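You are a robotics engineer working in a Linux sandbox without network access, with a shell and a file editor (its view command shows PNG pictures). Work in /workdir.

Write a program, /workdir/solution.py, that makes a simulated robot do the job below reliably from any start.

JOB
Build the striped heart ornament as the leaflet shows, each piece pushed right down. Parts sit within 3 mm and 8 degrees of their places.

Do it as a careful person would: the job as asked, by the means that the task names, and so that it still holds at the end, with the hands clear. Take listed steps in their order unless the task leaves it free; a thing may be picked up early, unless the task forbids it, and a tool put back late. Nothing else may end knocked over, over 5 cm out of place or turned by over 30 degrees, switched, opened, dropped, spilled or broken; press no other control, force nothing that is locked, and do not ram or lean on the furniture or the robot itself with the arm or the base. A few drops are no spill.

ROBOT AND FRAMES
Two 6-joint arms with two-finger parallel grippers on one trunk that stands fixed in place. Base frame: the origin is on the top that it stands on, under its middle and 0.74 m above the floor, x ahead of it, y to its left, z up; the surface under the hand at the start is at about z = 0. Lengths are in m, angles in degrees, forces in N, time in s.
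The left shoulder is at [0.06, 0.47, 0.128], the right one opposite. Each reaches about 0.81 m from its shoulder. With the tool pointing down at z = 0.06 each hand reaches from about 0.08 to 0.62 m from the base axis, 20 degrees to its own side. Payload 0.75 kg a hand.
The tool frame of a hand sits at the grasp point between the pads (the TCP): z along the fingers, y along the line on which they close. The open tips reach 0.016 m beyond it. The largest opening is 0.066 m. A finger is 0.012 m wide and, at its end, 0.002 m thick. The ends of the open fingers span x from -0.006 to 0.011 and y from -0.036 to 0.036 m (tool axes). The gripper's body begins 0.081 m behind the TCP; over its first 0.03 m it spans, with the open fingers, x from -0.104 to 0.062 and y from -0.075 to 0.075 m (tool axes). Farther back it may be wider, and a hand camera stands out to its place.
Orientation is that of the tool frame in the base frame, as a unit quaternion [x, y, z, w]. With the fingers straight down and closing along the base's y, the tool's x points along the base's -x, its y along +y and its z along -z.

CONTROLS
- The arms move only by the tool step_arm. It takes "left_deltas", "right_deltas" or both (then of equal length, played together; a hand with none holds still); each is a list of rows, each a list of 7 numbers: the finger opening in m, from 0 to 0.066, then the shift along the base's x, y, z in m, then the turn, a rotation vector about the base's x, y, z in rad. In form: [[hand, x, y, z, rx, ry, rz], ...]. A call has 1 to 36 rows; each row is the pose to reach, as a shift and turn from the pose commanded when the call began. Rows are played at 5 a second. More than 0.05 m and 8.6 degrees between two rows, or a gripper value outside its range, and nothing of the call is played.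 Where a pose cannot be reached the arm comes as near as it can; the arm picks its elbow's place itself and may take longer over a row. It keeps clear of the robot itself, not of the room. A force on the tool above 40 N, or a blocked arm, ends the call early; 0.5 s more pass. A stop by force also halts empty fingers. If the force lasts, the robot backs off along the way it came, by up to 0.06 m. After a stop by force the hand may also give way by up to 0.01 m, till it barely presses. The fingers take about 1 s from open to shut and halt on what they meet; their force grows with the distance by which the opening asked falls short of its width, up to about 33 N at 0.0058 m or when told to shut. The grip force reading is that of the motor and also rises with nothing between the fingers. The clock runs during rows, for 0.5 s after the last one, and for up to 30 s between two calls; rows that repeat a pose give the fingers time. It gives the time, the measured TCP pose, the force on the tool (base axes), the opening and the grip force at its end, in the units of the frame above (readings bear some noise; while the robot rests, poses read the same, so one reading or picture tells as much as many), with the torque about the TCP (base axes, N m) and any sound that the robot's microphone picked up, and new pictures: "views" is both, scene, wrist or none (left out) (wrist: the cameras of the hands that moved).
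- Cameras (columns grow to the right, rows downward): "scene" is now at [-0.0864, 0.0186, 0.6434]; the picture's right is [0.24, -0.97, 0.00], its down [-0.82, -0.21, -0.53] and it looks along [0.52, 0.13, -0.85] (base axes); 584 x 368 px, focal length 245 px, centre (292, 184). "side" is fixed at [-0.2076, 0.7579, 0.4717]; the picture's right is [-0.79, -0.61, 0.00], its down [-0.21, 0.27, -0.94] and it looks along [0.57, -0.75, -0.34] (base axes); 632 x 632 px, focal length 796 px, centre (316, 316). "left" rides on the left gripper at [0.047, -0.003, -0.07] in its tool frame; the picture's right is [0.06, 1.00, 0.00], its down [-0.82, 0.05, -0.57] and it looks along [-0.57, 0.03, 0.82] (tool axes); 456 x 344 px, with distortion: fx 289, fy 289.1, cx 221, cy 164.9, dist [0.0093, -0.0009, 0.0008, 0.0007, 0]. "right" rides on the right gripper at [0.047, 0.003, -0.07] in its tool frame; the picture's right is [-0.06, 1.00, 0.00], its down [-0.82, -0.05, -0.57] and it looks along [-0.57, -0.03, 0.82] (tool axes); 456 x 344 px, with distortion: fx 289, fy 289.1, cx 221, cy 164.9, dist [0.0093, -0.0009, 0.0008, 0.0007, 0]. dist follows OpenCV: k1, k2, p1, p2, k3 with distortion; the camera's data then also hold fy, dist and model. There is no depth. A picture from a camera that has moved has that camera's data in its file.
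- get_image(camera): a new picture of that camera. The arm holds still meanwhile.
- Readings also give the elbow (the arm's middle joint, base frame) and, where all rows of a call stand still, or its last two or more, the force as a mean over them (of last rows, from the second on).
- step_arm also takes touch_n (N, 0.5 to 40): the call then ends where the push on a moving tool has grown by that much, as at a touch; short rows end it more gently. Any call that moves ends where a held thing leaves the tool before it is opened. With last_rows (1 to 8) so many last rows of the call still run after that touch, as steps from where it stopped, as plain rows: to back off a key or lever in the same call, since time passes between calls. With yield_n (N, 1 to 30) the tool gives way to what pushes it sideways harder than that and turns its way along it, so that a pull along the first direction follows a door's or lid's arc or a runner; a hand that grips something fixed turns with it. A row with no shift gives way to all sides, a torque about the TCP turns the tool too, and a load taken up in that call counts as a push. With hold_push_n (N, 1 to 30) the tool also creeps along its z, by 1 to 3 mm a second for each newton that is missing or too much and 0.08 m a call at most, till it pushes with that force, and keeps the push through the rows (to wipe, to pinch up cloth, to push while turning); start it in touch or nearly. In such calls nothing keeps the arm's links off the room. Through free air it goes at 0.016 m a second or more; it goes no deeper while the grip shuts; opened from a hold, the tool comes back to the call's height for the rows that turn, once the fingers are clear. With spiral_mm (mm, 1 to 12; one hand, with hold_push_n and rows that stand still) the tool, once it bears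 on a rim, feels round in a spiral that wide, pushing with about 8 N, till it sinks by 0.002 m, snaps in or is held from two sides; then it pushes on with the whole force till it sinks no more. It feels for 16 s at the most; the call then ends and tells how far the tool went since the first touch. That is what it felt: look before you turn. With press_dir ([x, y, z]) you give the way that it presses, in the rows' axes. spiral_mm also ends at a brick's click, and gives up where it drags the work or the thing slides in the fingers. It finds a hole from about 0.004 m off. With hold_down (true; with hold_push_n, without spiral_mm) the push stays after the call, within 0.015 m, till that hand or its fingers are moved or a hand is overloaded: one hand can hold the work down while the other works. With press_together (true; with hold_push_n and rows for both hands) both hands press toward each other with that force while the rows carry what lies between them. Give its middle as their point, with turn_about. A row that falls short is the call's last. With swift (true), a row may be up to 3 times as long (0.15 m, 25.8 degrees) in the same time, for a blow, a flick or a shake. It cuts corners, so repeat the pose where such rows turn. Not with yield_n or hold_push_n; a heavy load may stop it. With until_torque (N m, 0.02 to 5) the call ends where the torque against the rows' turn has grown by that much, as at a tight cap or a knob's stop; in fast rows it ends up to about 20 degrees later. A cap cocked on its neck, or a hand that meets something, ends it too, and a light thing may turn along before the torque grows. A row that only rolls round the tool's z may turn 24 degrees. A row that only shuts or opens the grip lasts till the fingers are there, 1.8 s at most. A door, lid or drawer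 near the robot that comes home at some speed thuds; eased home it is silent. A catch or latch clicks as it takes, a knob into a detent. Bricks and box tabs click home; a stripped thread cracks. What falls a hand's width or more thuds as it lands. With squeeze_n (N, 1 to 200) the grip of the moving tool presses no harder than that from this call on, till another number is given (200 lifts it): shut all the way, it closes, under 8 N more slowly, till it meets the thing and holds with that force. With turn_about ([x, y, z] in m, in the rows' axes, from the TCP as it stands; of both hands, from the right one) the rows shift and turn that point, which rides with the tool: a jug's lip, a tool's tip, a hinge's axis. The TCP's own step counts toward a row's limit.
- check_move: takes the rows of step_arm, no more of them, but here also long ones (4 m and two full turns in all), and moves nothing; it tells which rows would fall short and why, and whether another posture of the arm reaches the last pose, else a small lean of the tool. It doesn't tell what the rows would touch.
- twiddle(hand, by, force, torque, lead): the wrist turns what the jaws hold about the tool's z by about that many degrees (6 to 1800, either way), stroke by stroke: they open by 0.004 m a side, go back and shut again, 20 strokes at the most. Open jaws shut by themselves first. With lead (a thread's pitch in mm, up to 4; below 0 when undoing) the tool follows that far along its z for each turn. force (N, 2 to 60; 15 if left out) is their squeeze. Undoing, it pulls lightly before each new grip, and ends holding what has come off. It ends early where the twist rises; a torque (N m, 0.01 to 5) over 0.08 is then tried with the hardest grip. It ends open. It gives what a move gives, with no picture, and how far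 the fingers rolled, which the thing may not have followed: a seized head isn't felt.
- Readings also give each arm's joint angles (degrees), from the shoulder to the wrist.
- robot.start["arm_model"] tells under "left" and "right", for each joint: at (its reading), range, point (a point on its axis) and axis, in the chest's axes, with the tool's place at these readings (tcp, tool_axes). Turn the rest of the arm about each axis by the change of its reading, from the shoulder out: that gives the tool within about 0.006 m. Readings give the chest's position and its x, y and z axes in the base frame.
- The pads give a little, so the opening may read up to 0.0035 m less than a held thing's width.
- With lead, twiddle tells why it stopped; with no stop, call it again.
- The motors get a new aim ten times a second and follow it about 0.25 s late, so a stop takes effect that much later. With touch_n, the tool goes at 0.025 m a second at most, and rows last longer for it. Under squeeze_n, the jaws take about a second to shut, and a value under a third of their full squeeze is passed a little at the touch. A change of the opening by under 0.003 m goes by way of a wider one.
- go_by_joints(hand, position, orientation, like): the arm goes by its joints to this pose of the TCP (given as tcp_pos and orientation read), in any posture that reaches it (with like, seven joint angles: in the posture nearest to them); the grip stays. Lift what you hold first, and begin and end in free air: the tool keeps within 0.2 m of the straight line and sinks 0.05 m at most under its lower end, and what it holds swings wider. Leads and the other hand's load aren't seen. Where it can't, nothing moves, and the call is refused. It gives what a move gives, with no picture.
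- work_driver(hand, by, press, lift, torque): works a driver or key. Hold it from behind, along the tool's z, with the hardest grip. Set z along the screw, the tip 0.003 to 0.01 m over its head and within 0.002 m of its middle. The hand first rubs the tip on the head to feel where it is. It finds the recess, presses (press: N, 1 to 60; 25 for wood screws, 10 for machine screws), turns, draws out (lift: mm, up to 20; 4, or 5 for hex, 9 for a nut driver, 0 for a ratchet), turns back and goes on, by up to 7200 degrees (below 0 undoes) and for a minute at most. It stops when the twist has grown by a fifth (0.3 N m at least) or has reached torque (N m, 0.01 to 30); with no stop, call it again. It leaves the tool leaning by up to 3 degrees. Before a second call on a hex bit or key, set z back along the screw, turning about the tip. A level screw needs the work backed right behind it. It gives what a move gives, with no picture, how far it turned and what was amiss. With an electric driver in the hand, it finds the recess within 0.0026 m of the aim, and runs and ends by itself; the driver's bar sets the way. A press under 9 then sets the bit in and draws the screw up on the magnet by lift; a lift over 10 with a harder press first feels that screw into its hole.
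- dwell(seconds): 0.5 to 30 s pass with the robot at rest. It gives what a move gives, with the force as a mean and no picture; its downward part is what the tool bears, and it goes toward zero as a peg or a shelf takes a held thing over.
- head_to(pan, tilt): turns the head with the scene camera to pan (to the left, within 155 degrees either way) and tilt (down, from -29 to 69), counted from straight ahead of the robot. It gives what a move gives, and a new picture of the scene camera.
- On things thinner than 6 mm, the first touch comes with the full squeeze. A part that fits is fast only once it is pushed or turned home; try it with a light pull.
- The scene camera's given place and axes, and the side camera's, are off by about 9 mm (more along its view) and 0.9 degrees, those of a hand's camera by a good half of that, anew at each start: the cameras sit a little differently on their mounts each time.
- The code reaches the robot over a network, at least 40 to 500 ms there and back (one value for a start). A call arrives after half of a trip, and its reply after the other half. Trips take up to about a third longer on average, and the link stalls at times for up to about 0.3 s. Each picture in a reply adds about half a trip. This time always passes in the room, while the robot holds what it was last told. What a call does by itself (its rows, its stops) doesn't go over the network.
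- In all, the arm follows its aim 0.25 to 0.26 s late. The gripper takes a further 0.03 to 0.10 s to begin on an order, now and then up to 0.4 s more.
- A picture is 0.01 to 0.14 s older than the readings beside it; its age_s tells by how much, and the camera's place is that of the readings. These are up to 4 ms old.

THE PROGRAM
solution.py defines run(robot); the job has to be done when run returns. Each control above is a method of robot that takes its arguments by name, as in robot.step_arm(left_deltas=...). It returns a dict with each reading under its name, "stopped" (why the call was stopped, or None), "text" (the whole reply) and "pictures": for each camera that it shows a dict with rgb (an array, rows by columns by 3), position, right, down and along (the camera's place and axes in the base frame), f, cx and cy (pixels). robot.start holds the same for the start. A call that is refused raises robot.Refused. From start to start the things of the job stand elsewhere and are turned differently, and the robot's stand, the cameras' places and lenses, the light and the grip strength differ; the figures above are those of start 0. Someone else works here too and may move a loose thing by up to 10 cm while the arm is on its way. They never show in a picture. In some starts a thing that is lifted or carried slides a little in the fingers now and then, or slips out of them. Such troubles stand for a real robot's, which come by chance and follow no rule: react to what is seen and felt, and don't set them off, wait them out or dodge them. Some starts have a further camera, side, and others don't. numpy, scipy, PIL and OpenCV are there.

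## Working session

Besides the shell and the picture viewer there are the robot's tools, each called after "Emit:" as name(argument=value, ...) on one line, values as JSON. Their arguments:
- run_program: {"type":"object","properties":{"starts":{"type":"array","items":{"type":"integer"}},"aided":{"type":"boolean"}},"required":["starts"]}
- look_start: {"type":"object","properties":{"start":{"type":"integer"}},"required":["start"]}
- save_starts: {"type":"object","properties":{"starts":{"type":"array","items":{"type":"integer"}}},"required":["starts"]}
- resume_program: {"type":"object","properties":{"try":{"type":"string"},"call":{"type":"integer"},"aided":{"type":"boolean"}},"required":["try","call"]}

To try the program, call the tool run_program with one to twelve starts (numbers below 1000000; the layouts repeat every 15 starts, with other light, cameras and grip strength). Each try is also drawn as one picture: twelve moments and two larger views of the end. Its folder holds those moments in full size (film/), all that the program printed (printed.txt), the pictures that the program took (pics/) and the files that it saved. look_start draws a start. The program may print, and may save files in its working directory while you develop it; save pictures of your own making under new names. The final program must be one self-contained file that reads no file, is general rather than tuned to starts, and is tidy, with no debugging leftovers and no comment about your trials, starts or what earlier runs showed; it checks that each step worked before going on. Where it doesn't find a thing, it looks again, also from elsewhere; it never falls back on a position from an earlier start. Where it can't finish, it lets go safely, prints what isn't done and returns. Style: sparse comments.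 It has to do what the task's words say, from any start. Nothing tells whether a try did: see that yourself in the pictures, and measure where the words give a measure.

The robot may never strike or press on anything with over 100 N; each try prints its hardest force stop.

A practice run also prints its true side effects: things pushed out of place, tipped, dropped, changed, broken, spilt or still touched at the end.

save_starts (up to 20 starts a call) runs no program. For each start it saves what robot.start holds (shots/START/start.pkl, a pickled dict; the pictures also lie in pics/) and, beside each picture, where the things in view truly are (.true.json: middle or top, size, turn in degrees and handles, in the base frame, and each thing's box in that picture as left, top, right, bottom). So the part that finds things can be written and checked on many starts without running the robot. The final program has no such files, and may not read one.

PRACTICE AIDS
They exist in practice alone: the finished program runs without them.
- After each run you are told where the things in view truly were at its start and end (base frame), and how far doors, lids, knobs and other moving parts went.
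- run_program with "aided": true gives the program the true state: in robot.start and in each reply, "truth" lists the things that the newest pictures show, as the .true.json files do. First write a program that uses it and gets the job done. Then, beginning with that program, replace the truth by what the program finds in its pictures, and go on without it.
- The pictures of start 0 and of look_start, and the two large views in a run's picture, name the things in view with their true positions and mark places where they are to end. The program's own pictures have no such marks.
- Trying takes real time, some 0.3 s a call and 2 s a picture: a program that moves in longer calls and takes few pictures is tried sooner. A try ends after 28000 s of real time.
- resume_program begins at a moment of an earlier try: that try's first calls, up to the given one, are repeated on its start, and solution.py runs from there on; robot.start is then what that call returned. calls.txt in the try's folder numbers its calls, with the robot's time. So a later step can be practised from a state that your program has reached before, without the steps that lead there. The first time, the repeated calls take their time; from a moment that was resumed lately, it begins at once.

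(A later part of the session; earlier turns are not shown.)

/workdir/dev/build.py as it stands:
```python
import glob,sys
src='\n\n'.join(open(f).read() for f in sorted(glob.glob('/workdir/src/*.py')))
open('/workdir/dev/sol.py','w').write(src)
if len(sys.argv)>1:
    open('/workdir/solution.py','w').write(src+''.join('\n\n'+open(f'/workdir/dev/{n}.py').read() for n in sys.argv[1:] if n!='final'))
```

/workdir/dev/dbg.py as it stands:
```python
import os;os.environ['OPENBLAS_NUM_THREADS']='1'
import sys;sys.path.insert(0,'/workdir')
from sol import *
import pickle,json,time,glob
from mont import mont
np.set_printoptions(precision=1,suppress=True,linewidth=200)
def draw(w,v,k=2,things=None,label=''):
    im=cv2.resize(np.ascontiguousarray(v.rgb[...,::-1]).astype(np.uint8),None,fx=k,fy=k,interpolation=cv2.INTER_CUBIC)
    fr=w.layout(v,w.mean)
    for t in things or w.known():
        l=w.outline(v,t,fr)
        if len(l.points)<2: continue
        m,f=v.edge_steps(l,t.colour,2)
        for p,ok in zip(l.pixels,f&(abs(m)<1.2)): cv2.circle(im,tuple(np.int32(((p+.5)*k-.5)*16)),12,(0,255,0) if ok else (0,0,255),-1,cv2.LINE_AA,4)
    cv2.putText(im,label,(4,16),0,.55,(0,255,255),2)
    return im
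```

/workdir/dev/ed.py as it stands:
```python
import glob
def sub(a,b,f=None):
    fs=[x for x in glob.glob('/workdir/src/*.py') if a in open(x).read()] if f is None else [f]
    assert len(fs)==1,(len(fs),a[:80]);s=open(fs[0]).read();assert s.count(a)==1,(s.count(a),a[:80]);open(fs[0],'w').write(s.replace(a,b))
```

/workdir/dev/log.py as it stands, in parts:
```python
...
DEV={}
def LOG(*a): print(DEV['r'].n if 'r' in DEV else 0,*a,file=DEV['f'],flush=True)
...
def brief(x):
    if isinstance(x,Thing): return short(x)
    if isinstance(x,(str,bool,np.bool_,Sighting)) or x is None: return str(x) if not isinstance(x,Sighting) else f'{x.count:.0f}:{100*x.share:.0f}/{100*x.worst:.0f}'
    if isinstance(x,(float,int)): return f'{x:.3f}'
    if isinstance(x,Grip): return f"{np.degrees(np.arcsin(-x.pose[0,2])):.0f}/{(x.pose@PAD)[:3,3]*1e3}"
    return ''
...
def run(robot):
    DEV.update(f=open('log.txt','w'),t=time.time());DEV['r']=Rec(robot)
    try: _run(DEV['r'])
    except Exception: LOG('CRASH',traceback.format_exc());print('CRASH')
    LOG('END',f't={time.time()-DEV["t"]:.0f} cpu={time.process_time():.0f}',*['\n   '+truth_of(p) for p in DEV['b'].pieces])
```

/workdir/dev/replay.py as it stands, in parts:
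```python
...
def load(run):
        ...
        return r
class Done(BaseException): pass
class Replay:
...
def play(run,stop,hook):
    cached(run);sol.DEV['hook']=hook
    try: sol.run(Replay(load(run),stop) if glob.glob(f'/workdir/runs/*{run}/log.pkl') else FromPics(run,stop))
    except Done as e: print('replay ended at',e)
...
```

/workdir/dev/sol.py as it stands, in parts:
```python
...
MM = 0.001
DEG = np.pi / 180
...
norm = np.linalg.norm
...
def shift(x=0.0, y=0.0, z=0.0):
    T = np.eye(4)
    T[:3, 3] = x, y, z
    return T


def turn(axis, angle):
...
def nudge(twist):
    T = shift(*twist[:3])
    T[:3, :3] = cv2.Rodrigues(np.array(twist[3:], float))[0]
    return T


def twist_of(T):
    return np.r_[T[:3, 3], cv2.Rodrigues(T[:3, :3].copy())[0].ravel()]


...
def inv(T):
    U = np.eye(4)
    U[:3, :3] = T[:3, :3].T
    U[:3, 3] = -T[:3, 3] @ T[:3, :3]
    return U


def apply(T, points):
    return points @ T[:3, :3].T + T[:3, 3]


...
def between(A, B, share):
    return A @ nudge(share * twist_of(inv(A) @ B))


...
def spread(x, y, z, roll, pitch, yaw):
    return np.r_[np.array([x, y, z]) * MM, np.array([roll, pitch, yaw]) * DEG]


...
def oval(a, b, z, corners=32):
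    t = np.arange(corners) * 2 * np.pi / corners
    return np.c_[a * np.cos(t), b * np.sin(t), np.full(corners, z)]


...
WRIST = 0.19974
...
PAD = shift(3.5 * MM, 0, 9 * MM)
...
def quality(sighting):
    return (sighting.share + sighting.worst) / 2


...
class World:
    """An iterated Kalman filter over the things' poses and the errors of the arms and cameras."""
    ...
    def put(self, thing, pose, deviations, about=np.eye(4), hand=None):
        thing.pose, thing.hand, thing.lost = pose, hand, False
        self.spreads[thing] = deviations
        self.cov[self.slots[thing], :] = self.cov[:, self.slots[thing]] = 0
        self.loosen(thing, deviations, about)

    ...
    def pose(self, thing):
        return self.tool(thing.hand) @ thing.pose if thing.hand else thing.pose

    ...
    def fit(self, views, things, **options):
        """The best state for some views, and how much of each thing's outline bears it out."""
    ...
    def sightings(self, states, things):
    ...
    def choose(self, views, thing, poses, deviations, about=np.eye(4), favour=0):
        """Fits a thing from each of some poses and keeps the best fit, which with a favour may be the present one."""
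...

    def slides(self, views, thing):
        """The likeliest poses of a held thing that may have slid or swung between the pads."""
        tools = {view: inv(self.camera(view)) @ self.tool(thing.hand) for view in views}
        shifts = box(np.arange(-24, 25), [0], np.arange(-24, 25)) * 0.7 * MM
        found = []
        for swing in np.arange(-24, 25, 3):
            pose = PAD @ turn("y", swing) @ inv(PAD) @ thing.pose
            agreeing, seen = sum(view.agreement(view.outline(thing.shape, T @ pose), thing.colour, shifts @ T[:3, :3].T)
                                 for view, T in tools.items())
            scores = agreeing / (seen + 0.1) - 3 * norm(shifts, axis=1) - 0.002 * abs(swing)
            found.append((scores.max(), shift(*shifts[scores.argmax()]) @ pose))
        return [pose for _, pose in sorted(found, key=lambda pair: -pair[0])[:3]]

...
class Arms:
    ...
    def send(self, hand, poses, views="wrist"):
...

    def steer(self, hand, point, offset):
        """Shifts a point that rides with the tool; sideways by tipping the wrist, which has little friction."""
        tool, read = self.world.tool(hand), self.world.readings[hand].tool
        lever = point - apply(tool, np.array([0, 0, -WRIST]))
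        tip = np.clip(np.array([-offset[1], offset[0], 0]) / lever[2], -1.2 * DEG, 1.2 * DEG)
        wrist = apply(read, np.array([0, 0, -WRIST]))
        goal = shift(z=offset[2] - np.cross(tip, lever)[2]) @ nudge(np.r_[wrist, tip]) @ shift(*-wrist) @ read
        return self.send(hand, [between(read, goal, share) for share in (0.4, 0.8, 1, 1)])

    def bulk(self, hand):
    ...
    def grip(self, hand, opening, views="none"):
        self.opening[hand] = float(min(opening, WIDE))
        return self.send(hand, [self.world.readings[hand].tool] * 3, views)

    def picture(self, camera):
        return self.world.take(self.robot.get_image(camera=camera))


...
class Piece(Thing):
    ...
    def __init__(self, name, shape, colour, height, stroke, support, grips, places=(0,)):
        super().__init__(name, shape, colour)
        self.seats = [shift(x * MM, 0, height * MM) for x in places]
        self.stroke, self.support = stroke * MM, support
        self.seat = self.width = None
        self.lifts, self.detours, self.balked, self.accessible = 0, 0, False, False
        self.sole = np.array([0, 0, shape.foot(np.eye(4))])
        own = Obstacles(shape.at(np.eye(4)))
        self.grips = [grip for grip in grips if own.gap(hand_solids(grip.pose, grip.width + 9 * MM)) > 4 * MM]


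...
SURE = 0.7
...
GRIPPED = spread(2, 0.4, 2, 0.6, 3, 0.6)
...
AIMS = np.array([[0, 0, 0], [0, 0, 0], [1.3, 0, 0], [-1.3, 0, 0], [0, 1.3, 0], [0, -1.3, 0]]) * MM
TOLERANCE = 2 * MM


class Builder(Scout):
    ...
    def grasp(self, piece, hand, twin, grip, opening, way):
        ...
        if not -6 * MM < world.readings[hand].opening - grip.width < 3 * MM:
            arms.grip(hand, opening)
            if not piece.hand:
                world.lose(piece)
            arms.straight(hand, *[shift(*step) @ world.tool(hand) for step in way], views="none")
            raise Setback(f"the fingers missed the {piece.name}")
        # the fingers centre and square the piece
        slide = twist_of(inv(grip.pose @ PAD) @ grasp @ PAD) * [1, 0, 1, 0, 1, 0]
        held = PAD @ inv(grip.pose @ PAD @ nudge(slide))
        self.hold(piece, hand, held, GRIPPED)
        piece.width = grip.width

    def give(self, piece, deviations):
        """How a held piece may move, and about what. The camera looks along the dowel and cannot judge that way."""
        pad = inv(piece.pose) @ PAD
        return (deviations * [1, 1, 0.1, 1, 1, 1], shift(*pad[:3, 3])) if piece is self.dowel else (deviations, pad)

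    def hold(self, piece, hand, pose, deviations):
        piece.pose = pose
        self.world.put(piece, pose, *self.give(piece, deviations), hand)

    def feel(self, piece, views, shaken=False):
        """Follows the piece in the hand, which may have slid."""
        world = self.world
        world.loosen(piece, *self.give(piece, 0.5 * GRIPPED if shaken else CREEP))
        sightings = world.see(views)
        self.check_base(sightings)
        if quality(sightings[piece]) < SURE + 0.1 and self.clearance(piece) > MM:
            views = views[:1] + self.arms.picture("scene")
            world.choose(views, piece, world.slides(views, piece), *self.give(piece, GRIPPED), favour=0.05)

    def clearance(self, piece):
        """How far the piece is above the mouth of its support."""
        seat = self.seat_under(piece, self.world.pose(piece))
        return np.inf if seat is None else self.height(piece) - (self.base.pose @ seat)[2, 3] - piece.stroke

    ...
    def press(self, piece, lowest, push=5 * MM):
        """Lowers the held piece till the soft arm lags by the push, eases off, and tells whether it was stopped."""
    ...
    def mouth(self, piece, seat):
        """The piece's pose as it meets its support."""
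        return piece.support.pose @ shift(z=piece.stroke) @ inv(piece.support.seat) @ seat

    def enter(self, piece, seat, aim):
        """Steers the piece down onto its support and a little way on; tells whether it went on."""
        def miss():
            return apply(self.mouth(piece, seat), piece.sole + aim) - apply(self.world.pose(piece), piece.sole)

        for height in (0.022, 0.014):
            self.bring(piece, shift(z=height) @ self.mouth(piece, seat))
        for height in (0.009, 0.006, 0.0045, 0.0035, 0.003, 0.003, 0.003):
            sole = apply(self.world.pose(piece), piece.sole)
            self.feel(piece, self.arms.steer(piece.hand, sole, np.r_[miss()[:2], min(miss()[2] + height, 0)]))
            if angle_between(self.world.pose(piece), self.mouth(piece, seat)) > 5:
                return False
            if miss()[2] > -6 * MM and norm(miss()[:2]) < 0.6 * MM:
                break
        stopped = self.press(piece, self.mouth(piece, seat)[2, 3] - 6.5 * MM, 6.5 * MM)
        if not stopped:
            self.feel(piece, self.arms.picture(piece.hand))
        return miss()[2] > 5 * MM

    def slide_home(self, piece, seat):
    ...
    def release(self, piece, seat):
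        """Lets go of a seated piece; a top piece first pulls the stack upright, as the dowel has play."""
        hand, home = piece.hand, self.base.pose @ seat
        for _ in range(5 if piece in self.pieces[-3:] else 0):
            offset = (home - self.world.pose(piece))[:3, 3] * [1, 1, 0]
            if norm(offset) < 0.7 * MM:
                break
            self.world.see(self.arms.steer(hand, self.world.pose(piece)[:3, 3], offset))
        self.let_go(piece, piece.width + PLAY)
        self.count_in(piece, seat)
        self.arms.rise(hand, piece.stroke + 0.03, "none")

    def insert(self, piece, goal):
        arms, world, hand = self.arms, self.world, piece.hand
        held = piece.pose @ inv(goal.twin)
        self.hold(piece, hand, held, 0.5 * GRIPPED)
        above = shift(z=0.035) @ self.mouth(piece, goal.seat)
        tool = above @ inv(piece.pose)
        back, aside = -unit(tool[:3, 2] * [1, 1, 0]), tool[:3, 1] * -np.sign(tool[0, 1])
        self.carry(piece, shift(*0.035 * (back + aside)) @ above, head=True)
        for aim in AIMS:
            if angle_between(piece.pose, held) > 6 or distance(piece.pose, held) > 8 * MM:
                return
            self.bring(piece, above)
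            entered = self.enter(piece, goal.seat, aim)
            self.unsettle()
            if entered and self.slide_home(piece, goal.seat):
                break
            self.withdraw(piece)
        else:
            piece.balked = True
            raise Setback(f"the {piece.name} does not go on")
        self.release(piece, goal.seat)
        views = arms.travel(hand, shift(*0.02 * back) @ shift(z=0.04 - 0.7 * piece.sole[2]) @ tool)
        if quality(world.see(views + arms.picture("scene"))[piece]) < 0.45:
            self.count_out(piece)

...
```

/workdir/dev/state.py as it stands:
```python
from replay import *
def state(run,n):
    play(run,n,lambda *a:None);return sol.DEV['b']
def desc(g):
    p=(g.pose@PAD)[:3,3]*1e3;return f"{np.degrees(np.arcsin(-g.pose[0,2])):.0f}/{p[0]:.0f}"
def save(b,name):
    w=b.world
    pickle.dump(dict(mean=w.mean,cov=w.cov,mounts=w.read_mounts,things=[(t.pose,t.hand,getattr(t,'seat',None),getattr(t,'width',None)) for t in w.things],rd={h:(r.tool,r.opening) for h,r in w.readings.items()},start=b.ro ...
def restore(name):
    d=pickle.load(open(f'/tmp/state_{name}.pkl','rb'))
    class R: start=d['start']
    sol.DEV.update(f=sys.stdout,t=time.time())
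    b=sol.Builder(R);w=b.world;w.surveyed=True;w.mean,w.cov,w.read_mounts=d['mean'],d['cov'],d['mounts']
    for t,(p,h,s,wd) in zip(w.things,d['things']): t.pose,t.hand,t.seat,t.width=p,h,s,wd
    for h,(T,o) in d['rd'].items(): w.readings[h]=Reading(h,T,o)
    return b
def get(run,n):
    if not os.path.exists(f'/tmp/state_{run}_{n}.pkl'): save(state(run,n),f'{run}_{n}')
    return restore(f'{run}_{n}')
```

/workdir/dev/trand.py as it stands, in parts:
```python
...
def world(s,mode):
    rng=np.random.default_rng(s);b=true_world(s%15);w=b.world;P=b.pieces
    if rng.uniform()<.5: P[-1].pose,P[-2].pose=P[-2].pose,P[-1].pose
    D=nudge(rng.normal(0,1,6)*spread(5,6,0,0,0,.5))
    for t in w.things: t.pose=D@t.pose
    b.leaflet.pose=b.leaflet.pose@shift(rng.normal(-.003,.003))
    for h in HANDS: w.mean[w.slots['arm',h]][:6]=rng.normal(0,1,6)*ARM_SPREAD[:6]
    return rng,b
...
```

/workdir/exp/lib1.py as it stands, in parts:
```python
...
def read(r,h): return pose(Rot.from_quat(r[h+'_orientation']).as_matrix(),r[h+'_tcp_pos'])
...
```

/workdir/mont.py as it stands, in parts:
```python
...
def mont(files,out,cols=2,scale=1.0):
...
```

```bash
cd /workdir/dev; sed -i 's/^class Done(BaseException): pass/class Done(BaseException): pass/; s/    except Exception: LOG/    except Exception: LOG/' replay.py; awk '$1>=28 && $1<=34' ../runs/017_start71/log.txt | cut -c1-130; cat > e.py <<'E'
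from state import *
P=[];ims=[]
def hook(w,views,r,opt):
    t=sol.DEV['b'].dowel
    if t.hand:
        P.append(t.pose);print(sol.DEV['r'].n,twist_of(inv(P[0])@t.pose)/spread(1,1,1,1,1,1),sol.brief(r[t]),np.sqrt(w.cov.diagonal()[w.slots[t]])/spread(1,1,1,1,1,1),w.mean[w.slots['mount','left']]/spread(1,1,1,1,1,1))
        if sol.DEV['r'].n in (33,35,49,50): ims.append(draw(w,views[0],2.4,label=str(sol.DEV['r'].n))[:560,420:860])
play('017_start71',51,hook);mont(ims,'/workdir/v/m.png',4)
E
python3 e.py
```

```text
28   see l do113:97/96 | do[-54.9 145.4  91.3] lean[ 0.1 -0.2] yaw0.1 T[-55 145  90] t0 y0
31     mv do[-56.1 148.  119.5] lean[ 1.4 -1.3] yaw0.4 T[-56 147 118] t1 y1 F [ 1. -2. -6.] w 0.0109
32     mv do[-51.9 145.2 197.9] lean[-0.1 -0.2] yaw0.5 T[-53 145 197] t3 y1 F [ 1. -1. -6.] w 0.0109
32   see l do70:89/87 | do[-51.5 146.8 198. ] lean[-2.1  0. ] yaw0.1 T[-53 145 197] t3 y1
32 == insert do t=379
34     mv do[-34.7  38.6 159.4] lean[-0.5 -1.6] yaw0.3 T[-33  37 158] t3 y-89 F [-2.  7. -0.] w 0.0109
32 [0. 0. 0. 0. 0. 0.] 70:89/87 [0.2 0.1 0.2 0.2 0.2 0.6] [ -3.    1.3 -10.6   0.5  -0.   -0.1]
35 [  0.1  -0.3  -0.   -0.2   0.2 -90. ] 87:67/43 [0.2 0.2 0.1 0.3 0.2 0.4] [ -3.    1.3 -10.5   0.5  -0.   -0. ]
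36 [ -1.7   1.5   3.1 -10.8  13.6 -89. ] 57:88/85 [0.2 0.1 0.2 0.1 0.2 0.6] [ -3.    1.3 -10.5   0.5  -0.   -0. ]
38 [ -1.8   1.5   3.2 -10.8  13.8 -88.9] 57:86/84 [0.2 0.1 0.1 0.1 0.2 0.4] [ -3.    1.3 -10.5   0.5  -0.   -0. ]
39 [ -1.8   1.5   3.1 -10.8  13.8 -88.9] 56:88/86 [0.2 0.1 0.1 0.1 0.2 0.4] [ -3.    1.3 -10.5   0.5  -0.   -0. ]
40 [ -1.8   1.5   3.1 -10.8  13.8 -88.9] 56:89/87 [0.2 0.1 0.1 0.1 0.2 0.4] [ -2.9   1.3 -10.5   0.5  -0.   -0. ]
41 [ -1.8   1.5   3.1 -10.8  13.9 -89. ] 57:86/82 [0.2 0.1 0.2 0.1 0.2 0.5] [ -2.9   1.4 -10.5   0.5  -0.   -0. ]
42 [ -1.8   1.5   3.1 -10.8  13.9 -89. ] 54:89/85 [0.2 0.1 0.2 0.1 0.2 0.5] [ -2.9   1.4 -10.5   0.5  -0.   -0. ]
43 [ -1.7   1.4   3.1 -10.8  13.8 -89.1] 54:80/69 [0.2 0.2 0.2 0.1 0.2 0.5] [ -2.9   1.4 -10.5   0.5  -0.   -0. ]
44 [ -2.8   1.3   1.   -0.7   2.5 -89.9] 64:97/95 [0.1 0.2 0.2 0.2 0.2 0.6] [ -2.9   1.4 -10.5   0.5  -0.   -0. ]
47 [ -2.7   1.3   1.   -0.6   2.4 -89.9] 64:97/95 [0.1 0.2 0.2 0.2 0.2 0.6] [ -2.9   1.4 -10.5   0.5  -0.1  -0. ]
49 [ -2.7   1.2   0.9  -0.7   2.7 -89.9] 79:100/100 [0.1 0.2 0.1 0.2 0.1 0.4] [ -2.9   1.4 -10.5   0.5  -0.1  -0. ]
50 [ -2.6   1.2   0.9  -0.7   2.5 -89.9] 63:100/100 [0.1 0.2 0.1 0.1 0.1 0.4] [ -2.9   1.4 -10.5   0.5  -0.   -0. ]
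51 [ -2.6   1.2   0.9  -0.6   2.5 -89.9] 63:100/100 [0.1 0.2 0.1 0.1 0.1 0.4] [ -2.9   1.4 -10.5   0.5  -0.1  -0. ]
replay ended at 52
```

View /workdir/v/m.png

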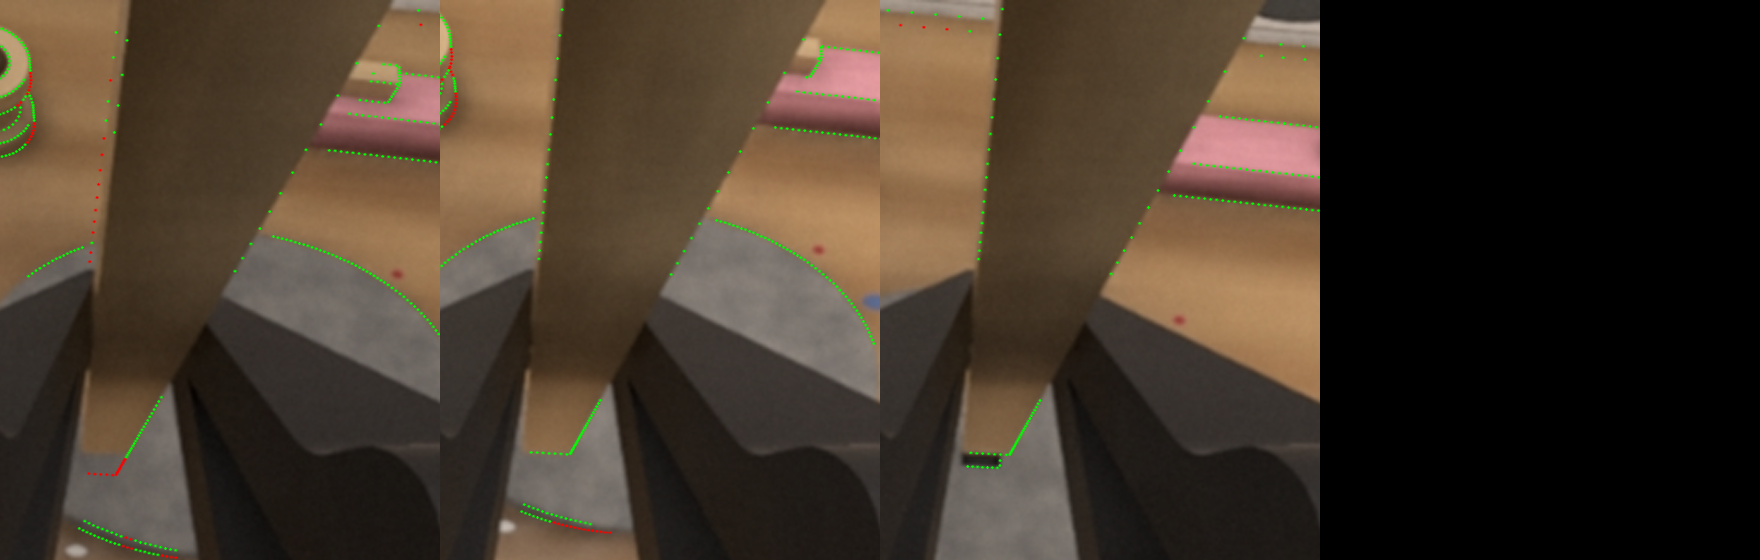

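```bash
cd /workdir/dev; cat > e.py <<'E'
from ed import *
sub("""    def slides(self, views, thing):
        \"\"\"The likeliest poses of a held thing that may have slid or swung between the pads.\"\"\"""",
"""    def slides(self, views, thing, gripped):
        \"\"\"The likeliest poses of a held thing that may have slid or swung from where it was gripped.\"\"\"""")
sub("""            pose = PAD @ turn("y", swing) @ inv(PAD) @ thing.pose
""","""            pose = PAD @ turn("y", swing) @ inv(PAD) @ gripped
""")
sub("self.seat = self.width = None","self.seat = self.width = self.gripped = None")
sub("""        held = PAD @ inv(grip.pose @ PAD @ nudge(slide))
        self.hold(piece, hand, held, GRIPPED)
        piece.width = grip.width
""","""        piece.gripped, piece.width = PAD @ inv(grip.pose @ PAD @ nudge(slide)), grip.width
        self.hold(piece, hand, piece.gripped, GRIPPED)
""")
sub("""        held = piece.pose @ inv(goal.twin)
""","""        held, piece.gripped = piece.pose @ inv(goal.twin), piece.gripped @ inv(goal.twin)
""")
sub("""        if quality(sightings[piece]) < SURE + 0.1 and self.clearance(piece) > MM:
            views = views[:1] + self.arms.picture("scene")
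            world.choose(views, piece, world.slides(views, piece), *self.give(piece, GRIPPED), favour=0.05)
""","""        if quality(sightings[piece]) < SURE + (0.2 if shaken else 0.1) and self.clearance(piece) > MM:
            views = views if len(views) > 1 else views + self.arms.picture("scene")
            poses = [piece.gripped] + world.slides(views, piece, piece.gripped)
            world.choose(views, piece, poses, *self.give(piece, GRIPPED), favour=0.05)
""")
sub("""    def steer(self, hand, point, offset):
        \"\"\"Shifts a point that rides with the tool; sideways by tipping the wrist, which has little friction.\"\"\"
""","""    def steer(self, hand, point, offsets):
        \"\"\"Leads a point that rides with the tool; sideways by tipping the wrist, which has little friction.\"\"\"
""")
sub("""        tip = np.clip(np.array([-offset[1], offset[0], 0]) / lever[2], -1.2 * DEG, 1.2 * DEG)
        wrist = apply(read, np.array([0, 0, -WRIST]))
        goal = shift(z=offset[2] - np.cross(tip, lever)[2]) @ nudge(np.r_[wrist, tip]) @ shift(*-wrist) @ read
        return self.send(hand, [between(read, goal, share) for share in (0.4, 0.8, 1, 1)])
""","""        wrist, poses = apply(read, np.array([0, 0, -WRIST])), []
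        for x, y, z in offsets:
            tip = np.clip(np.array([-y, x, 0]) / lever[2], -1.2 * DEG, 1.2 * DEG)
            poses.append(shift(z=z - np.cross(tip, lever)[2]) @ nudge(np.r_[wrist, tip]) @ shift(*-wrist) @ read)
        return self.send(hand, poses)
""")
sub("""            self.feel(piece, self.arms.steer(piece.hand, sole, np.r_[miss()[:2], min(miss()[2] + height, 0)]))
""","""            self.feel(piece, self.arms.steer(piece.hand, sole(), EASING * np.r_[miss()[:2], min(miss()[2] + height, 0)]))
""")
sub("""            sole = apply(self.world.pose(piece), piece.sole)
""","")
sub("""        def miss():
            return apply(self.mouth(piece, seat), piece.sole + aim) - apply(self.world.pose(piece), piece.sole)
""","""        def sole():
            return apply(self.world.pose(piece), piece.sole)

        def miss():
            return apply(self.mouth(piece, seat), piece.sole + aim) - sole()
""")
sub("""        stopped = self.press(piece, self.mouth(piece, seat)[2, 3] - 6.5 * MM, 6.5 * MM)
        if not stopped:
            self.feel(piece, self.arms.picture(piece.hand))
        return miss()[2] > 5 * MM
""","""        for radius in (2 * MM, 3.5 * MM, 0):
            if not self.press(piece, self.mouth(piece, seat)[2, 3] - 6.5 * MM):
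                self.feel(piece, self.arms.picture(piece.hand))
                break
            if radius:
                self.arms.steer(piece.hand, sole(), WIGGLE * [radius, radius, 4 * MM])
        return miss()[2] > 5 * MM
""")
sub("self.arms.steer(hand, self.world.pose(piece)[:3, 3], offset)","self.arms.steer(hand, self.world.pose(piece)[:3, 3], EASING * offset)")
sub("""TOLERANCE = 2 * MM
""","""EASING = np.array([[0.4], [0.8], [1], [1]])
WIGGLE = np.r_[oval(1, 1, -1, 8), oval(1, -1, -1, 8), oval(0, 0, -1, 3)]
TOLERANCE = 2 * MM
""")
E
sed -i "s/getattr(t,'width',None)) for/getattr(t,'width',None)) for/" state.py
cat > mkstate.py <<'E'
from state import *
run=sys.argv[1];N=list(map(int,sys.argv[2:]));tk=World.take
def take(s,r):
    n=sol.DEV['r'].n
    if n-1 in N and sol.DEV.get('saved')!=n-1: sol.DEV['saved']=n-1;save(sol.DEV['b'],f'{run}_{n-1}')
    return tk(s,r)
World.take=take
play(run,max(N)+1,lambda *a:None)
E
(cd /tmp; mkdir -p a b; (cd a; python3 /workdir/dev/mkstate.py 017_start43 69 86 101 115) & (cd b; python3 /workdir/dev/mkstate.py 017_start71 61; python3 /workdir/dev/mkstate.py 017_start69 44); wait); python3 e.py
cat > res.py <<'E'
def _restore(b,name):
    d=pickle.load(open(f'/tmp/state_{name}.pkl','rb'));w=b.world;w.surveyed=True;w.mean,w.cov,w.read_mounts=d['mean'],d['cov'],d['mounts']
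    for t,(p,h,s,wd) in zip(w.things,d['things']):
        t.pose,t.hand,t.seat,t.width,t.gripped=p,h,s,wd,p
        if h: b.arms.opening[h]=0.0;t.lifts=1
    w.take(b.robot.start)
def _run(robot):
    import glob
    b=Builder(robot);here=np.r_[robot.start['left_tcp_pos'],robot.start['right_tcp_pos']]
    def off(f):
        d=pickle.load(open(f,'rb'))['rd'];return norm(here-np.r_[d['left'][0][:3,3],d['right'][0][:3,3]])
    f=min(glob.glob('/tmp/state_*.pkl'),key=off);LOG('state',f,off(f));_restore(b,f[11:-4])
    exec(open('/workdir/dev/scen.py').read(),{**globals(),'b':b,'name':f[11:-4]})
E
cat > scen.py <<'E'
p=b.dowel;seat=p.seats[0]
for radius in (.002,.0035,.0035):
    b.arms.steer(p.hand,apply(b.world.pose(p),p.sole),WIGGLE*[radius,radius,.004]);LOG('wiggled')
    if not b.press(p,b.mouth(p,seat)[2,3]-.0065): break
E
python3 build.py log res; ls /tmp/state*
```

```text
replay ended at 63
replay ended at 46
replay ended at 117
/tmp/state_017_start43_101.pkl
/tmp/state_017_start43_115.pkl
/tmp/state_017_start43_69.pkl
/tmp/state_017_start43_86.pkl
/tmp/state_017_start69_44.pkl
/tmp/state_017_start69_86.pkl
/tmp/state_017_start71_61.pkl
```

Emit:
resume_program(try="017_start43", call=69, aided=true)

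```text
start 43: the program ran to its end; ended at 267 s after 0 calls; force stops 0; side effects: sh post is still touched; picture: runs/018_start43/film.png
truly, at the start (base frame, m): square dowel middle [0.255, 0.18, 0.09], turned -90.0 degrees; wooden spool middle [0.437, 0.087, 0.026], turned 26.0 degrees; purple heart slat middle [0.274, -0.285, 0.021], turned -4.0 degrees; blue heart slat middle [0.233, 0.374, 0.021], turned 34.0 degrees; white heart slat middle [0.44, -0.2, 0.021], turned -87.0 degrees; teal heart slat middle [0.425, 0.288, 0.021], turned -98.0 degrees; pink heart slat middle [0.37, -0.205, 0.027], turned -93.0 degrees; red heart lobe middle [0.481, 0.316, 0.029], turned -93.0 degrees; red heart lobe middle [0.309, 0.192, 0.029], turned 125.0 degrees; cast oval base middle [0.31, 0.035, 0.025], turned -90.0 degrees; tea towel middle [0.357, -0.45, 0.021], its own corners [[0.47, -0.361, 0.014], [0.467, -0.447, 0.01], [0.261, -0.543, 0.001], [0.388, -0.409, 0.046]], 21% lying open; heart project board middle [0.35, 0.035, 0.015], turned -90.0 degrees; striped ornament leaflet middle [0.596, 0.035, 0.133], turned -90.0 degrees; thread spool middle [0.66, -0.515, 0.022], turned 90.0 degrees
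truly, at the end (base frame, m): square dowel middle [0.312, 0.034, 0.12], turned 90.0 degrees; wooden spool middle [0.437, 0.087, 0.026], turned 26.0 degrees; purple heart slat middle [0.274, -0.285, 0.021], turned -4.0 degrees; blue heart slat middle [0.233, 0.374, 0.021], turned 34.0 degrees; white heart slat middle [0.44, -0.2, 0.021], turned -87.0 degrees; teal heart slat middle [0.425, 0.288, 0.021], turned -98.0 degrees; pink heart slat middle [0.37, -0.205, 0.027], turned -93.0 degrees; red heart lobe middle [0.481, 0.316, 0.029], turned -93.0 degrees; red heart lobe middle [0.369, 0.177, 0.029], turned 121.0 degrees; cast oval base middle [0.31, 0.035, 0.025], turned -90.0 degrees; heart project board middle [0.35, 0.035, 0.015], turned -90.0 degrees; tea towel middle [0.357, -0.45, 0.021], its own corners [[0.47, -0.361, 0.014], [0.467, -0.447, 0.01], [0.261, -0.543, 0.001], [0.388, -0.409, 0.046]], 21% lying open; striped ornament leaflet middle [0.596, 0.035, 0.133], turned -90.0 degrees
CRASH
```

Emit:
resume_program(try="017_start43", call=86, aided=true)

```text
start 43: the program ran to its end; ended at 296 s after 0 calls; force stops 0; side effects: sh post is still touched; picture: runs/019_start43/film.png
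truly, at the start (base frame, m): square dowel middle [0.255, 0.18, 0.09], turned -90.0 degrees; wooden spool middle [0.437, 0.087, 0.026], turned 26.0 degrees; purple heart slat middle [0.274, -0.285, 0.021], turned -4.0 degrees; blue heart slat middle [0.233, 0.374, 0.021], turned 34.0 degrees; white heart slat middle [0.44, -0.2, 0.021], turned -87.0 degrees; teal heart slat middle [0.425, 0.288, 0.021], turned -98.0 degrees; pink heart slat middle [0.37, -0.205, 0.027], turned -93.0 degrees; red heart lobe middle [0.481, 0.316, 0.029], turned -93.0 degrees; red heart lobe middle [0.309, 0.192, 0.029], turned 125.0 degrees; cast oval base middle [0.31, 0.035, 0.025], turned -90.0 degrees; tea towel middle [0.357, -0.45, 0.021], its own corners [[0.47, -0.361, 0.014], [0.467, -0.447, 0.01], [0.261, -0.543, 0.001], [0.388, -0.409, 0.046]], 21% lying open; heart project board middle [0.35, 0.035, 0.015], turned -90.0 degrees; striped ornament leaflet middle [0.596, 0.035, 0.133], turned -90.0 degrees; thread spool middle [0.66, -0.515, 0.022], turned 90.0 degrees
truly, at the end (base frame, m): square dowel middle [0.309, 0.035, 0.119], turned 90.0 degrees; wooden spool middle [0.437, 0.087, 0.026], turned 26.0 degrees; purple heart slat middle [0.274, -0.285, 0.021], turned -4.0 degrees; blue heart slat middle [0.233, 0.374, 0.021], turned 34.0 degrees; white heart slat middle [0.44, -0.2, 0.021], turned -87.0 degrees; teal heart slat middle [0.425, 0.288, 0.021], turned -98.0 degrees; pink heart slat middle [0.37, -0.205, 0.027], turned -93.0 degrees; red heart lobe middle [0.481, 0.316, 0.029], turned -93.0 degrees; red heart lobe middle [0.369, 0.177, 0.029], turned 121.0 degrees; cast oval base middle [0.31, 0.035, 0.025], turned -90.0 degrees; heart project board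 middle [0.35, 0.035, 0.015], turned -90.0 degrees; tea towel middle [0.357, -0.45, 0.021], its own corners [[0.47, -0.361, 0.014], [0.467, -0.447, 0.01], [0.261, -0.543, 0.001], [0.388, -0.409, 0.046]], 21% lying open; striped ornament leaflet middle [0.596, 0.035, 0.133], turned -90.0 degrees
CRASH
```

Emit:
resume_program(try="017_start71", call=61, aided=true)

```text
start 71: the program ran to its end; ended at 241 s after 0 calls; force stops 0; side effects: sh post is still touched; picture: runs/020_start71/film.png
truly, at the start (base frame, m): square dowel middle [0.255, 0.18, 0.09], turned -90.0 degrees; wooden spool middle [0.423, 0.122, 0.026], turned 53.0 degrees; purple heart slat middle [0.239, -0.188, 0.021], turned 40.0 degrees; blue heart slat middle [0.438, 0.306, 0.021], turned 89.0 degrees; white heart slat middle [0.464, -0.252, 0.021], turned -98.0 degrees; teal heart slat middle [0.236, 0.349, 0.021], turned 172.0 degrees; pink heart slat middle [0.432, -0.061, 0.027], turned -92.0 degrees; red heart lobe middle [0.236, 0.276, 0.029], turned 152.0 degrees; red heart lobe middle [0.181, 0.13, 0.026], turned 172.0 degrees; cast oval base middle [0.31, 0.035, 0.025], turned -90.0 degrees; heart project board middle [0.35, 0.035, 0.015], turned -90.0 degrees; striped ornament leaflet middle [0.596, 0.035, 0.133], turned -90.0 degrees; tea towel middle [0.357, -0.45, 0.021], its own corners [[0.47, -0.361, 0.014], [0.467, -0.447, 0.01], [0.261, -0.543, 0.001], [0.388, -0.409, 0.046]], 21% lying open
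truly, at the end (base frame, m): square dowel middle [0.31, 0.035, 0.119], turned 0.0 degrees; wooden spool middle [0.423, 0.122, 0.026], turned 53.0 degrees; purple heart slat middle [0.239, -0.188, 0.021], turned 40.0 degrees; blue heart slat middle [0.438, 0.306, 0.021], turned 89.0 degrees; white heart slat middle [0.464, -0.252, 0.021], turned -98.0 degrees; teal heart slat middle [0.236, 0.349, 0.021], turned 172.0 degrees; pink heart slat middle [0.432, -0.061, 0.027], turned -92.0 degrees; red heart lobe middle [0.236, 0.276, 0.029], turned 152.0 degrees; red heart lobe middle [0.181, 0.13, 0.026], turned 172.0 degrees; cast oval base middle [0.31, 0.035, 0.025], turned -90.0 degrees; heart project board middle [0.35, 0.035, 0.015], turned -90.0 degrees; tea towel middle [0.357, -0.45, 0.021], its own corners [[0.47, -0.361, 0.014], [0.467, -0.447, 0.01], [0.261, -0.543, 0.001], [0.388, -0.409, 0.046]], 21% lying open; striped ornament leaflet middle [0.596, 0.035, 0.133], turned -90.0 degrees
CRASH
```

```bash
cd /workdir/runs; for r in $(ls -t | head -3); do echo $r; grep -v "^   " $r/log.txt | cut -c1-130; done
```

```text
020_start71
0 CRASH Traceback (most recent call last):
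  File "solution.py", line 2102, in run
  File "solution.py", line 2118, in _run
  File "solution.py", line 2117, in off
ModuleNotFoundError: No module named 'replay'

0 END t=0 cpu=1 
019_start43
0 CRASH Traceback (most recent call last):
  File "solution.py", line 2102, in run
  File "solution.py", line 2118, in _run
  File "solution.py", line 2117, in off
ModuleNotFoundError: No module named 'replay'

0 END t=0 cpu=1 
018_start43
0 CRASH Traceback (most recent call last):
  File "solution.py", line 2102, in run
  File "solution.py", line 2118, in _run
  File "solution.py", line 2117, in off
ModuleNotFoundError: No module named 'replay'

0 END t=0 cpu=1 
```

```bash
cd /workdir/dev; sed -i "s/,start=b.robot.start)/,start={k:v for k,v in b.robot.start.items() if k!='pictures'})/" state.py; cat > e.py <<'E'
from state import *
for f in glob.glob('/tmp/state_*.pkl'):
    d=pickle.load(open(f,'rb'));d['start'].pop('pictures',0);pickle.dump(d,open(f,'wb'))
E
python3 e.py; cd /tmp; python3 -c "
import pickle;print(pickle.load(open('/tmp/state_017_start43_69.pkl','rb')).keys())"
```

```text
dict_keys(['mean', 'cov', 'mounts', 'things', 'rd', 'start'])
```

Emit:
resume_program(try="017_start43", call=69, aided=true)

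```text
start 43: the program ran to its end; ended at 274 s after 2 calls; force stops 0; side effects: sh post is still touched; picture: runs/021_start43/film.png
truly, at the start (base frame, m): square dowel middle [0.255, 0.18, 0.09], turned -90.0 degrees; wooden spool middle [0.437, 0.087, 0.026], turned 26.0 degrees; purple heart slat middle [0.274, -0.285, 0.021], turned -4.0 degrees; blue heart slat middle [0.233, 0.374, 0.021], turned 34.0 degrees; white heart slat middle [0.44, -0.2, 0.021], turned -87.0 degrees; teal heart slat middle [0.425, 0.288, 0.021], turned -98.0 degrees; pink heart slat middle [0.37, -0.205, 0.027], turned -93.0 degrees; red heart lobe middle [0.481, 0.316, 0.029], turned -93.0 degrees; red heart lobe middle [0.309, 0.192, 0.029], turned 125.0 degrees; cast oval base middle [0.31, 0.035, 0.025], turned -90.0 degrees; tea towel middle [0.357, -0.45, 0.021], its own corners [[0.47, -0.361, 0.014], [0.467, -0.447, 0.01], [0.261, -0.543, 0.001], [0.388, -0.409, 0.046]], 21% lying open; heart project board middle [0.35, 0.035, 0.015], turned -90.0 degrees; striped ornament leaflet middle [0.596, 0.035, 0.133], turned -90.0 degrees; thread spool middle [0.66, -0.515, 0.022], turned 90.0 degrees
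truly, at the end (base frame, m): square dowel middle [0.312, 0.036, 0.112], turned 91.0 degrees; wooden spool middle [0.437, 0.087, 0.026], turned 26.0 degrees; purple heart slat middle [0.274, -0.285, 0.021], turned -4.0 degrees; blue heart slat middle [0.233, 0.374, 0.021], turned 34.0 degrees; white heart slat middle [0.44, -0.2, 0.021], turned -87.0 degrees; teal heart slat middle [0.425, 0.288, 0.021], turned -98.0 degrees; pink heart slat middle [0.37, -0.205, 0.027], turned -93.0 degrees; red heart lobe middle [0.481, 0.316, 0.029], turned -93.0 degrees; red heart lobe middle [0.369, 0.177, 0.029], turned 121.0 degrees; cast oval base middle [0.31, 0.035, 0.025], turned -90.0 degrees; heart project board middle [0.35, 0.035, 0.015], turned -90.0 degrees; tea towel middle [0.357, -0.45, 0.021], its own corners [[0.47, -0.361, 0.014], [0.467, -0.447, 0.01], [0.261, -0.543, 0.001], [0.388, -0.409, 0.046]], 21% lying open; striped ornament leaflet middle [0.596, 0.035, 0.133], turned -90.0 degrees
```

```bash
cd /workdir/runs; for r in $(ls -t | head -1); do echo $r; grep -v "^   " $r/log.txt | cut -c1-130; done
```

```text
021_start43
0 state /tmp/state_017_start43_101.pkl 0.0007537036781437635
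1     mv do[  1.6   0.8 116.5] lean[ 0.8 -0.1] yaw0.8 T[  2   1 115] t1 y1 F [0. 5. 2.] w 0.0109
1 wiggled
2     mv do[  1.4   0.8 114.1] lean[ 0.8 -0.2] yaw1.0 T[  2   1 112] t1 y1 F [0. 5. 2.] w 0.0109
2    press do 0.115 -> False do[  1.4   0.8 114.1] lean[ 0.8 -0.2] yaw1.0 T[  2   1 112] t1 y1
2 END t=13 cpu=1 
```

Emit:
resume_program(try="017_start71", call=61, aided=true)

```text
start 71: the program ran to its end; ended at 249 s after 3 calls; force stops 0; side effects: sh post is still touched; picture: runs/022_start71/film.png
truly, at the start (base frame, m): square dowel middle [0.255, 0.18, 0.09], turned -90.0 degrees; wooden spool middle [0.423, 0.122, 0.026], turned 53.0 degrees; purple heart slat middle [0.239, -0.188, 0.021], turned 40.0 degrees; blue heart slat middle [0.438, 0.306, 0.021], turned 89.0 degrees; white heart slat middle [0.464, -0.252, 0.021], turned -98.0 degrees; teal heart slat middle [0.236, 0.349, 0.021], turned 172.0 degrees; pink heart slat middle [0.432, -0.061, 0.027], turned -92.0 degrees; red heart lobe middle [0.236, 0.276, 0.029], turned 152.0 degrees; red heart lobe middle [0.181, 0.13, 0.026], turned 172.0 degrees; cast oval base middle [0.31, 0.035, 0.025], turned -90.0 degrees; heart project board middle [0.35, 0.035, 0.015], turned -90.0 degrees; striped ornament leaflet middle [0.596, 0.035, 0.133], turned -90.0 degrees; tea towel middle [0.357, -0.45, 0.021], its own corners [[0.47, -0.361, 0.014], [0.467, -0.447, 0.01], [0.261, -0.543, 0.001], [0.388, -0.409, 0.046]], 21% lying open
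truly, at the end (base frame, m): square dowel middle [0.311, 0.035, 0.113], turned 0.0 degrees; wooden spool middle [0.423, 0.122, 0.026], turned 53.0 degrees; purple heart slat middle [0.239, -0.188, 0.021], turned 40.0 degrees; blue heart slat middle [0.438, 0.306, 0.021], turned 89.0 degrees; white heart slat middle [0.464, -0.252, 0.021], turned -98.0 degrees; teal heart slat middle [0.236, 0.349, 0.021], turned 172.0 degrees; pink heart slat middle [0.432, -0.061, 0.027], turned -92.0 degrees; red heart lobe middle [0.236, 0.276, 0.029], turned 152.0 degrees; red heart lobe middle [0.181, 0.13, 0.026], turned 172.0 degrees; cast oval base middle [0.31, 0.035, 0.025], turned -90.0 degrees; heart project board middle [0.35, 0.035, 0.015], turned -90.0 degrees; tea towel middle [0.357, -0.45, 0.021], its own corners [[0.47, -0.361, 0.014], [0.467, -0.447, 0.01], [0.261, -0.543, 0.001], [0.388, -0.409, 0.046]], 21% lying open; striped ornament leaflet middle [0.596, 0.035, 0.133], turned -90.0 degrees
```

```bash
cd /workdir/runs; for r in $(ls -t | head -1); do echo $r; grep -v "^   " $r/log.txt | cut -c1-130; done; cd ../dev; python3 build.py log; mkdir -p /tmp/a; cd /tmp/a; python3 /workdir/dev/replay.py 017_start71 40 | tail -1; awk '$1>=32' log.txt | grep "see\|choose" | cut -c1-130; cd /workdir/dev; (seq 60 89 | xargs -P1 -n1 python3 trand.py d > /tmp/trand_d.txt 2>&1 &)
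```

```text
022_start71
0 state /tmp/state_017_start71_61.pkl 0.0010499125671496843
1     mv do[  0.9  -0.3 117. ] lean[ 0.4 -0. ] yaw0.2 T[  1   0 116] t1 y-90 F [-0.  0.  2.] w 0.0109
1 wiggled
2     mv do[  1.   -0.4 116.8] lean[0.3 0. ] yaw0.2 T[  1   0 115] t0 y-90 F [0. 0. 3.] w 0.0109
3     mv do[  1.2  -0.5 114.4] lean[0.3 0. ] yaw0.2 T[  1   0 113] t0 y-90 F [-0. -0.  4.] w 0.0109
3    press do 0.115 -> False do[  1.2  -0.5 114.4] lean[0.3 0. ] yaw0.2 T[  1   0 113] t0 y-90
3 END t=11 cpu=1 
replay ended at 41
32   see l do70:89/87 | do[-51.5 146.8 198. ] lean[-2.1  0. ] yaw0.1 T[-53 145 197] t3 y1
32    choose do -> 70:90/89 do[-51.3 146.9 198. ] lean[-2.2  0. ] yaw-0.2
35   see ls do86:67/43 | do[-34.8  38.6 159.3] lean[-0.7 -1.6] yaw0.1 T[-33  37 158] t3 y-89
35    choose do -> 83:82/70 do[-32.6  37.5 159.8] lean[-3.  -0.4] yaw0.4 T[-33  37 158] t3 y-89
37   see l do64:89/81 | do[-37.5  33.8 148. ] lean[12.7 -1.6] yaw-0.9 T[-38  34 147] t13 y-90
39   see l do64:80/65 | do[ -0.4  -0.6 158.9] lean[12.8  0.4] yaw-0.3 T[ -1  -1 158] t13 y-90
39    choose do -> 68:94/91 do[  0.3  -1.  158.2] lean[13.4  0.1] yaw-0.2
40   see l do68:94/91 | do[  1.2  -2.4 144. ] lean[13.8 -0.5] yaw-0.4 T[  0  -2 144] t13 y-90
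```

```bash
cd /tmp/a; cat > /workdir/dev/e.py <<'E'
from state import *
g=World.choose
def ch(w,views,thing,poses,dev,about=np.eye(4),favour=0):
    if thing.hand:
        p1,c0=thing.pose,w.cov.copy();p0=thing.gripped;print('call',sol.DEV['r'].n,[v.camera for v in views])
        d=lambda T:twist_of(inv(PAD)@T@inv(p0)@PAD)/spread(1,1,1,1,1,1)
        for pose in [PAD@turn('y',a)@inv(PAD)@p0 for a in (-3,3,6)]+list(poses):
            o=[]
            for reach in (5,12,30):
                w.put(thing,pose,dev,about,thing.hand);f=w.fit(views,[thing],reach=reach);q=thing.pose@nudge(f.states[views[0]][w.slots[thing]])
                o+=[d(q),sol.brief(f.sightings[thing])]
            print(d(pose)[::2],*o)
        thing.pose,w.cov=p1,c0
    return g(w,views,thing,poses,dev,about,favour)
World.choose=ch
b=state('017_start71',50);t=b.dowel;print(twist_of(inv(PAD)@t.pose@inv(t.gripped)@PAD)/spread(1,1,1,1,1,1))
E
python3 /workdir/dev/e.py | sed 's/  */ /g'
```

```text
call 32 ['left']
[ 0. 0. -3.] [ 1.3 0.2 1.7 0.4 -2.8 0.8] 64:52/44 [-1.1 -0.6 -1.4 1. 0.2 1.6] 70:87/85 [-1.1 -0.6 -1.4 1. 0.2 1.6] 70:89/86
[ 0. -0. 3.] [0.2 0.1 0.2 0.5 2.9 0.7] 65:98/97 [-1.1 -0.6 -1.4 1. 0.2 1.6] 70:86/83 [-1.1 -0.6 -1.4 1. 0.2 1.6] 70:87/85
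[0. 0. 6.] [0.4 0.2 0.2 0.8 2.8 0.6] 68:100/100 [0.5 0.2 0.3 0.9 2.7 0.5] 69:100/100 [-1.2 -0.6 -1.4 1. 0.2 1.6] 70:86/84
[0. 0. 0.] [ 1.5 0.1 1.6 0.4 -2.9 0.8] 65:52/45 [-1.2 -0.6 -1.4 1. 0.2 1.6] 70:87/85 [-1.1 -0.6 -1.4 1. 0.2 1.7] 70:89/86
[-16.8 14.7 6. ] [-16.8 -0.2 14.8 -0.2 5.9 0.9] 124:53/32 [-18.5 -1.2 13. 0.9 3.1 1.3] 120:38/24 [-17. -0.8 14.3 0.9 1.5 1.2] 110:59/37
[-9.8 11.9 3. ] [-9.5 0.4 12.2 -0.1 2.9 -0.1] 78:60/52 [-12. -0.8 9.4 0.9 1.1 1.5] 91:70/44 [-12. -0.8 9.4 0.9 1.1 1.5] 92:71/43
[-16.8 9.8 9. ] [-17.4 -0.1 9.3 0.4 8.8 0.2] 95:45/41 [-17.4 0.1 9.3 0.3 8.8 0.5] 98:47/43 [-18.2 -0.6 8.6 -0.3 9.8 -0.3] 84:44/40
call 35 ['left', 'scene']
[ 0. 0. -3.] [-0.2 -0.7 -0.2 1.2 -2.1 1.5] 99:39/20 [-0.2 -0.6 -0.2 1.1 -2. 1.5] 97:37/19 [-0.5 -0.5 -0.6 1.8 -1. 2. ] 99:48/25
[ 0. -0. 3.] [0.2 0.2 0.2 0.4 2.8 0.7] 82:83/71 [0.2 0.2 0.2 0.4 2.8 0.6] 82:82/69 [0.3 0.2 0.2 0.5 2.7 0.6] 84:83/72
[0. 0. 6.] [ 0.6 1. 0.5 -0.1 5.1 0.4] 76:66/35 [-0.2 0.1 -0.3 0.5 3.5 0.7] 81:74/67 [-0.2 0.1 -0.3 0.6 3.5 0.6] 82:73/65
[0. 0. 0.] [-0.4 -0.3 -0.4 0.8 1.6 1.1] 87:75/45 [0.3 0.3 0.4 0.5 2.5 0.8] 86:84/72 [0.3 0.3 0.4 0.5 2.4 0.8] 85:80/66
[ 15.4 -16.8 6. ] [ 15.7 0.8 -16.6 0.2 5.8 0.3] 102:55/34 [ 15.9 1.1 -16.4 0.3 5.6 0.5] 107:58/39 [ 15.6 1. -16.7 0.7 5.3 0.7] 112:54/32
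[ 0. -0.7 3. ] [ 0.4 0.1 -0.4 0.4 2.9 0.6] 81:81/69 [ 0.4 0.1 -0.4 0.4 2.9 0.6] 81:83/71 [ 0.4 0.1 -0.3 0.3 2.8 0.7] 82:79/65
[-16.8 10.5 9. ] [-17.2 0.4 10.2 0.2 8.3 0.3] 103:41/35 [-17.6 0.3 9.9 0.3 8.8 0.2] 98:43/38 [-17.3 -0.8 10.1 -0.3 8.4 -0.2] 90:37/32
call 39 ['left']
[ 0. 0. -3.] [ 0. -0.5 0. 0.9 -2.8 1.5] 66:35/17 [-0. 0.1 -0. 2.2 -2.9 2.8] 81:44/21 [-0.1 0. -0.1 2.2 -2.8 2.7] 80:45/22
[ 0. -0. 3.] [0.4 0.5 0.4 0.2 2.5 0.8] 64:100/100 [0.4 0.5 0.4 0.2 2.5 0.8] 64:100/100 [0.4 0.5 0.4 0.2 2.5 0.8] 64:100/100
[0. 0. 6.] [ 0.3 0.9 0.3 -0.3 5.7 0.1] 64:61/33 [ 0. 0.3 0.1 -0.1 3.1 0.7] 65:82/68 [ 0. 0.3 0.1 -0.1 3.1 0.6] 66:82/68
[0. 0. 0.] [-0. 0.1 -0. 1.4 -0.2 1.7] 73:67/36 [0.6 0.6 0.7 0.6 2. 0.8] 69:94/91 [0.6 0.6 0.7 0.5 2. 0.8] 69:94/91
[-16.1 12.6 6. ] [-16. -0.3 12.8 0.3 6.1 0.6] 123:31/23 [-15.9 -0.3 12.8 0.6 6. 0.9] 122:37/25 [-16.1 -0.4 12.7 0.6 6.2 0.8] 120:37/26
[-0.7 -0.7 3. ] [-0.1 0.2 -0. 0. 2.9 0.7] 65:82/68 [-0.1 0.2 -0. 0. 2.9 0.7] 65:83/70 [-0.1 0.2 -0. 0. 2.9 0.7] 65:82/68
[-16.1 7.7 9. ] [-16.3 0.1 7.6 0.2 8.8 0.3] 95:42/38 [-16.2 0.1 7.6 0.4 8.7 0.4] 99:37/34 [-17.1 -1.1 7. -0.1 9.6 -0.4] 84:39/35
replay ended at 51
[0.7 0.6 0.8 0.5 2.1 0.7]
```

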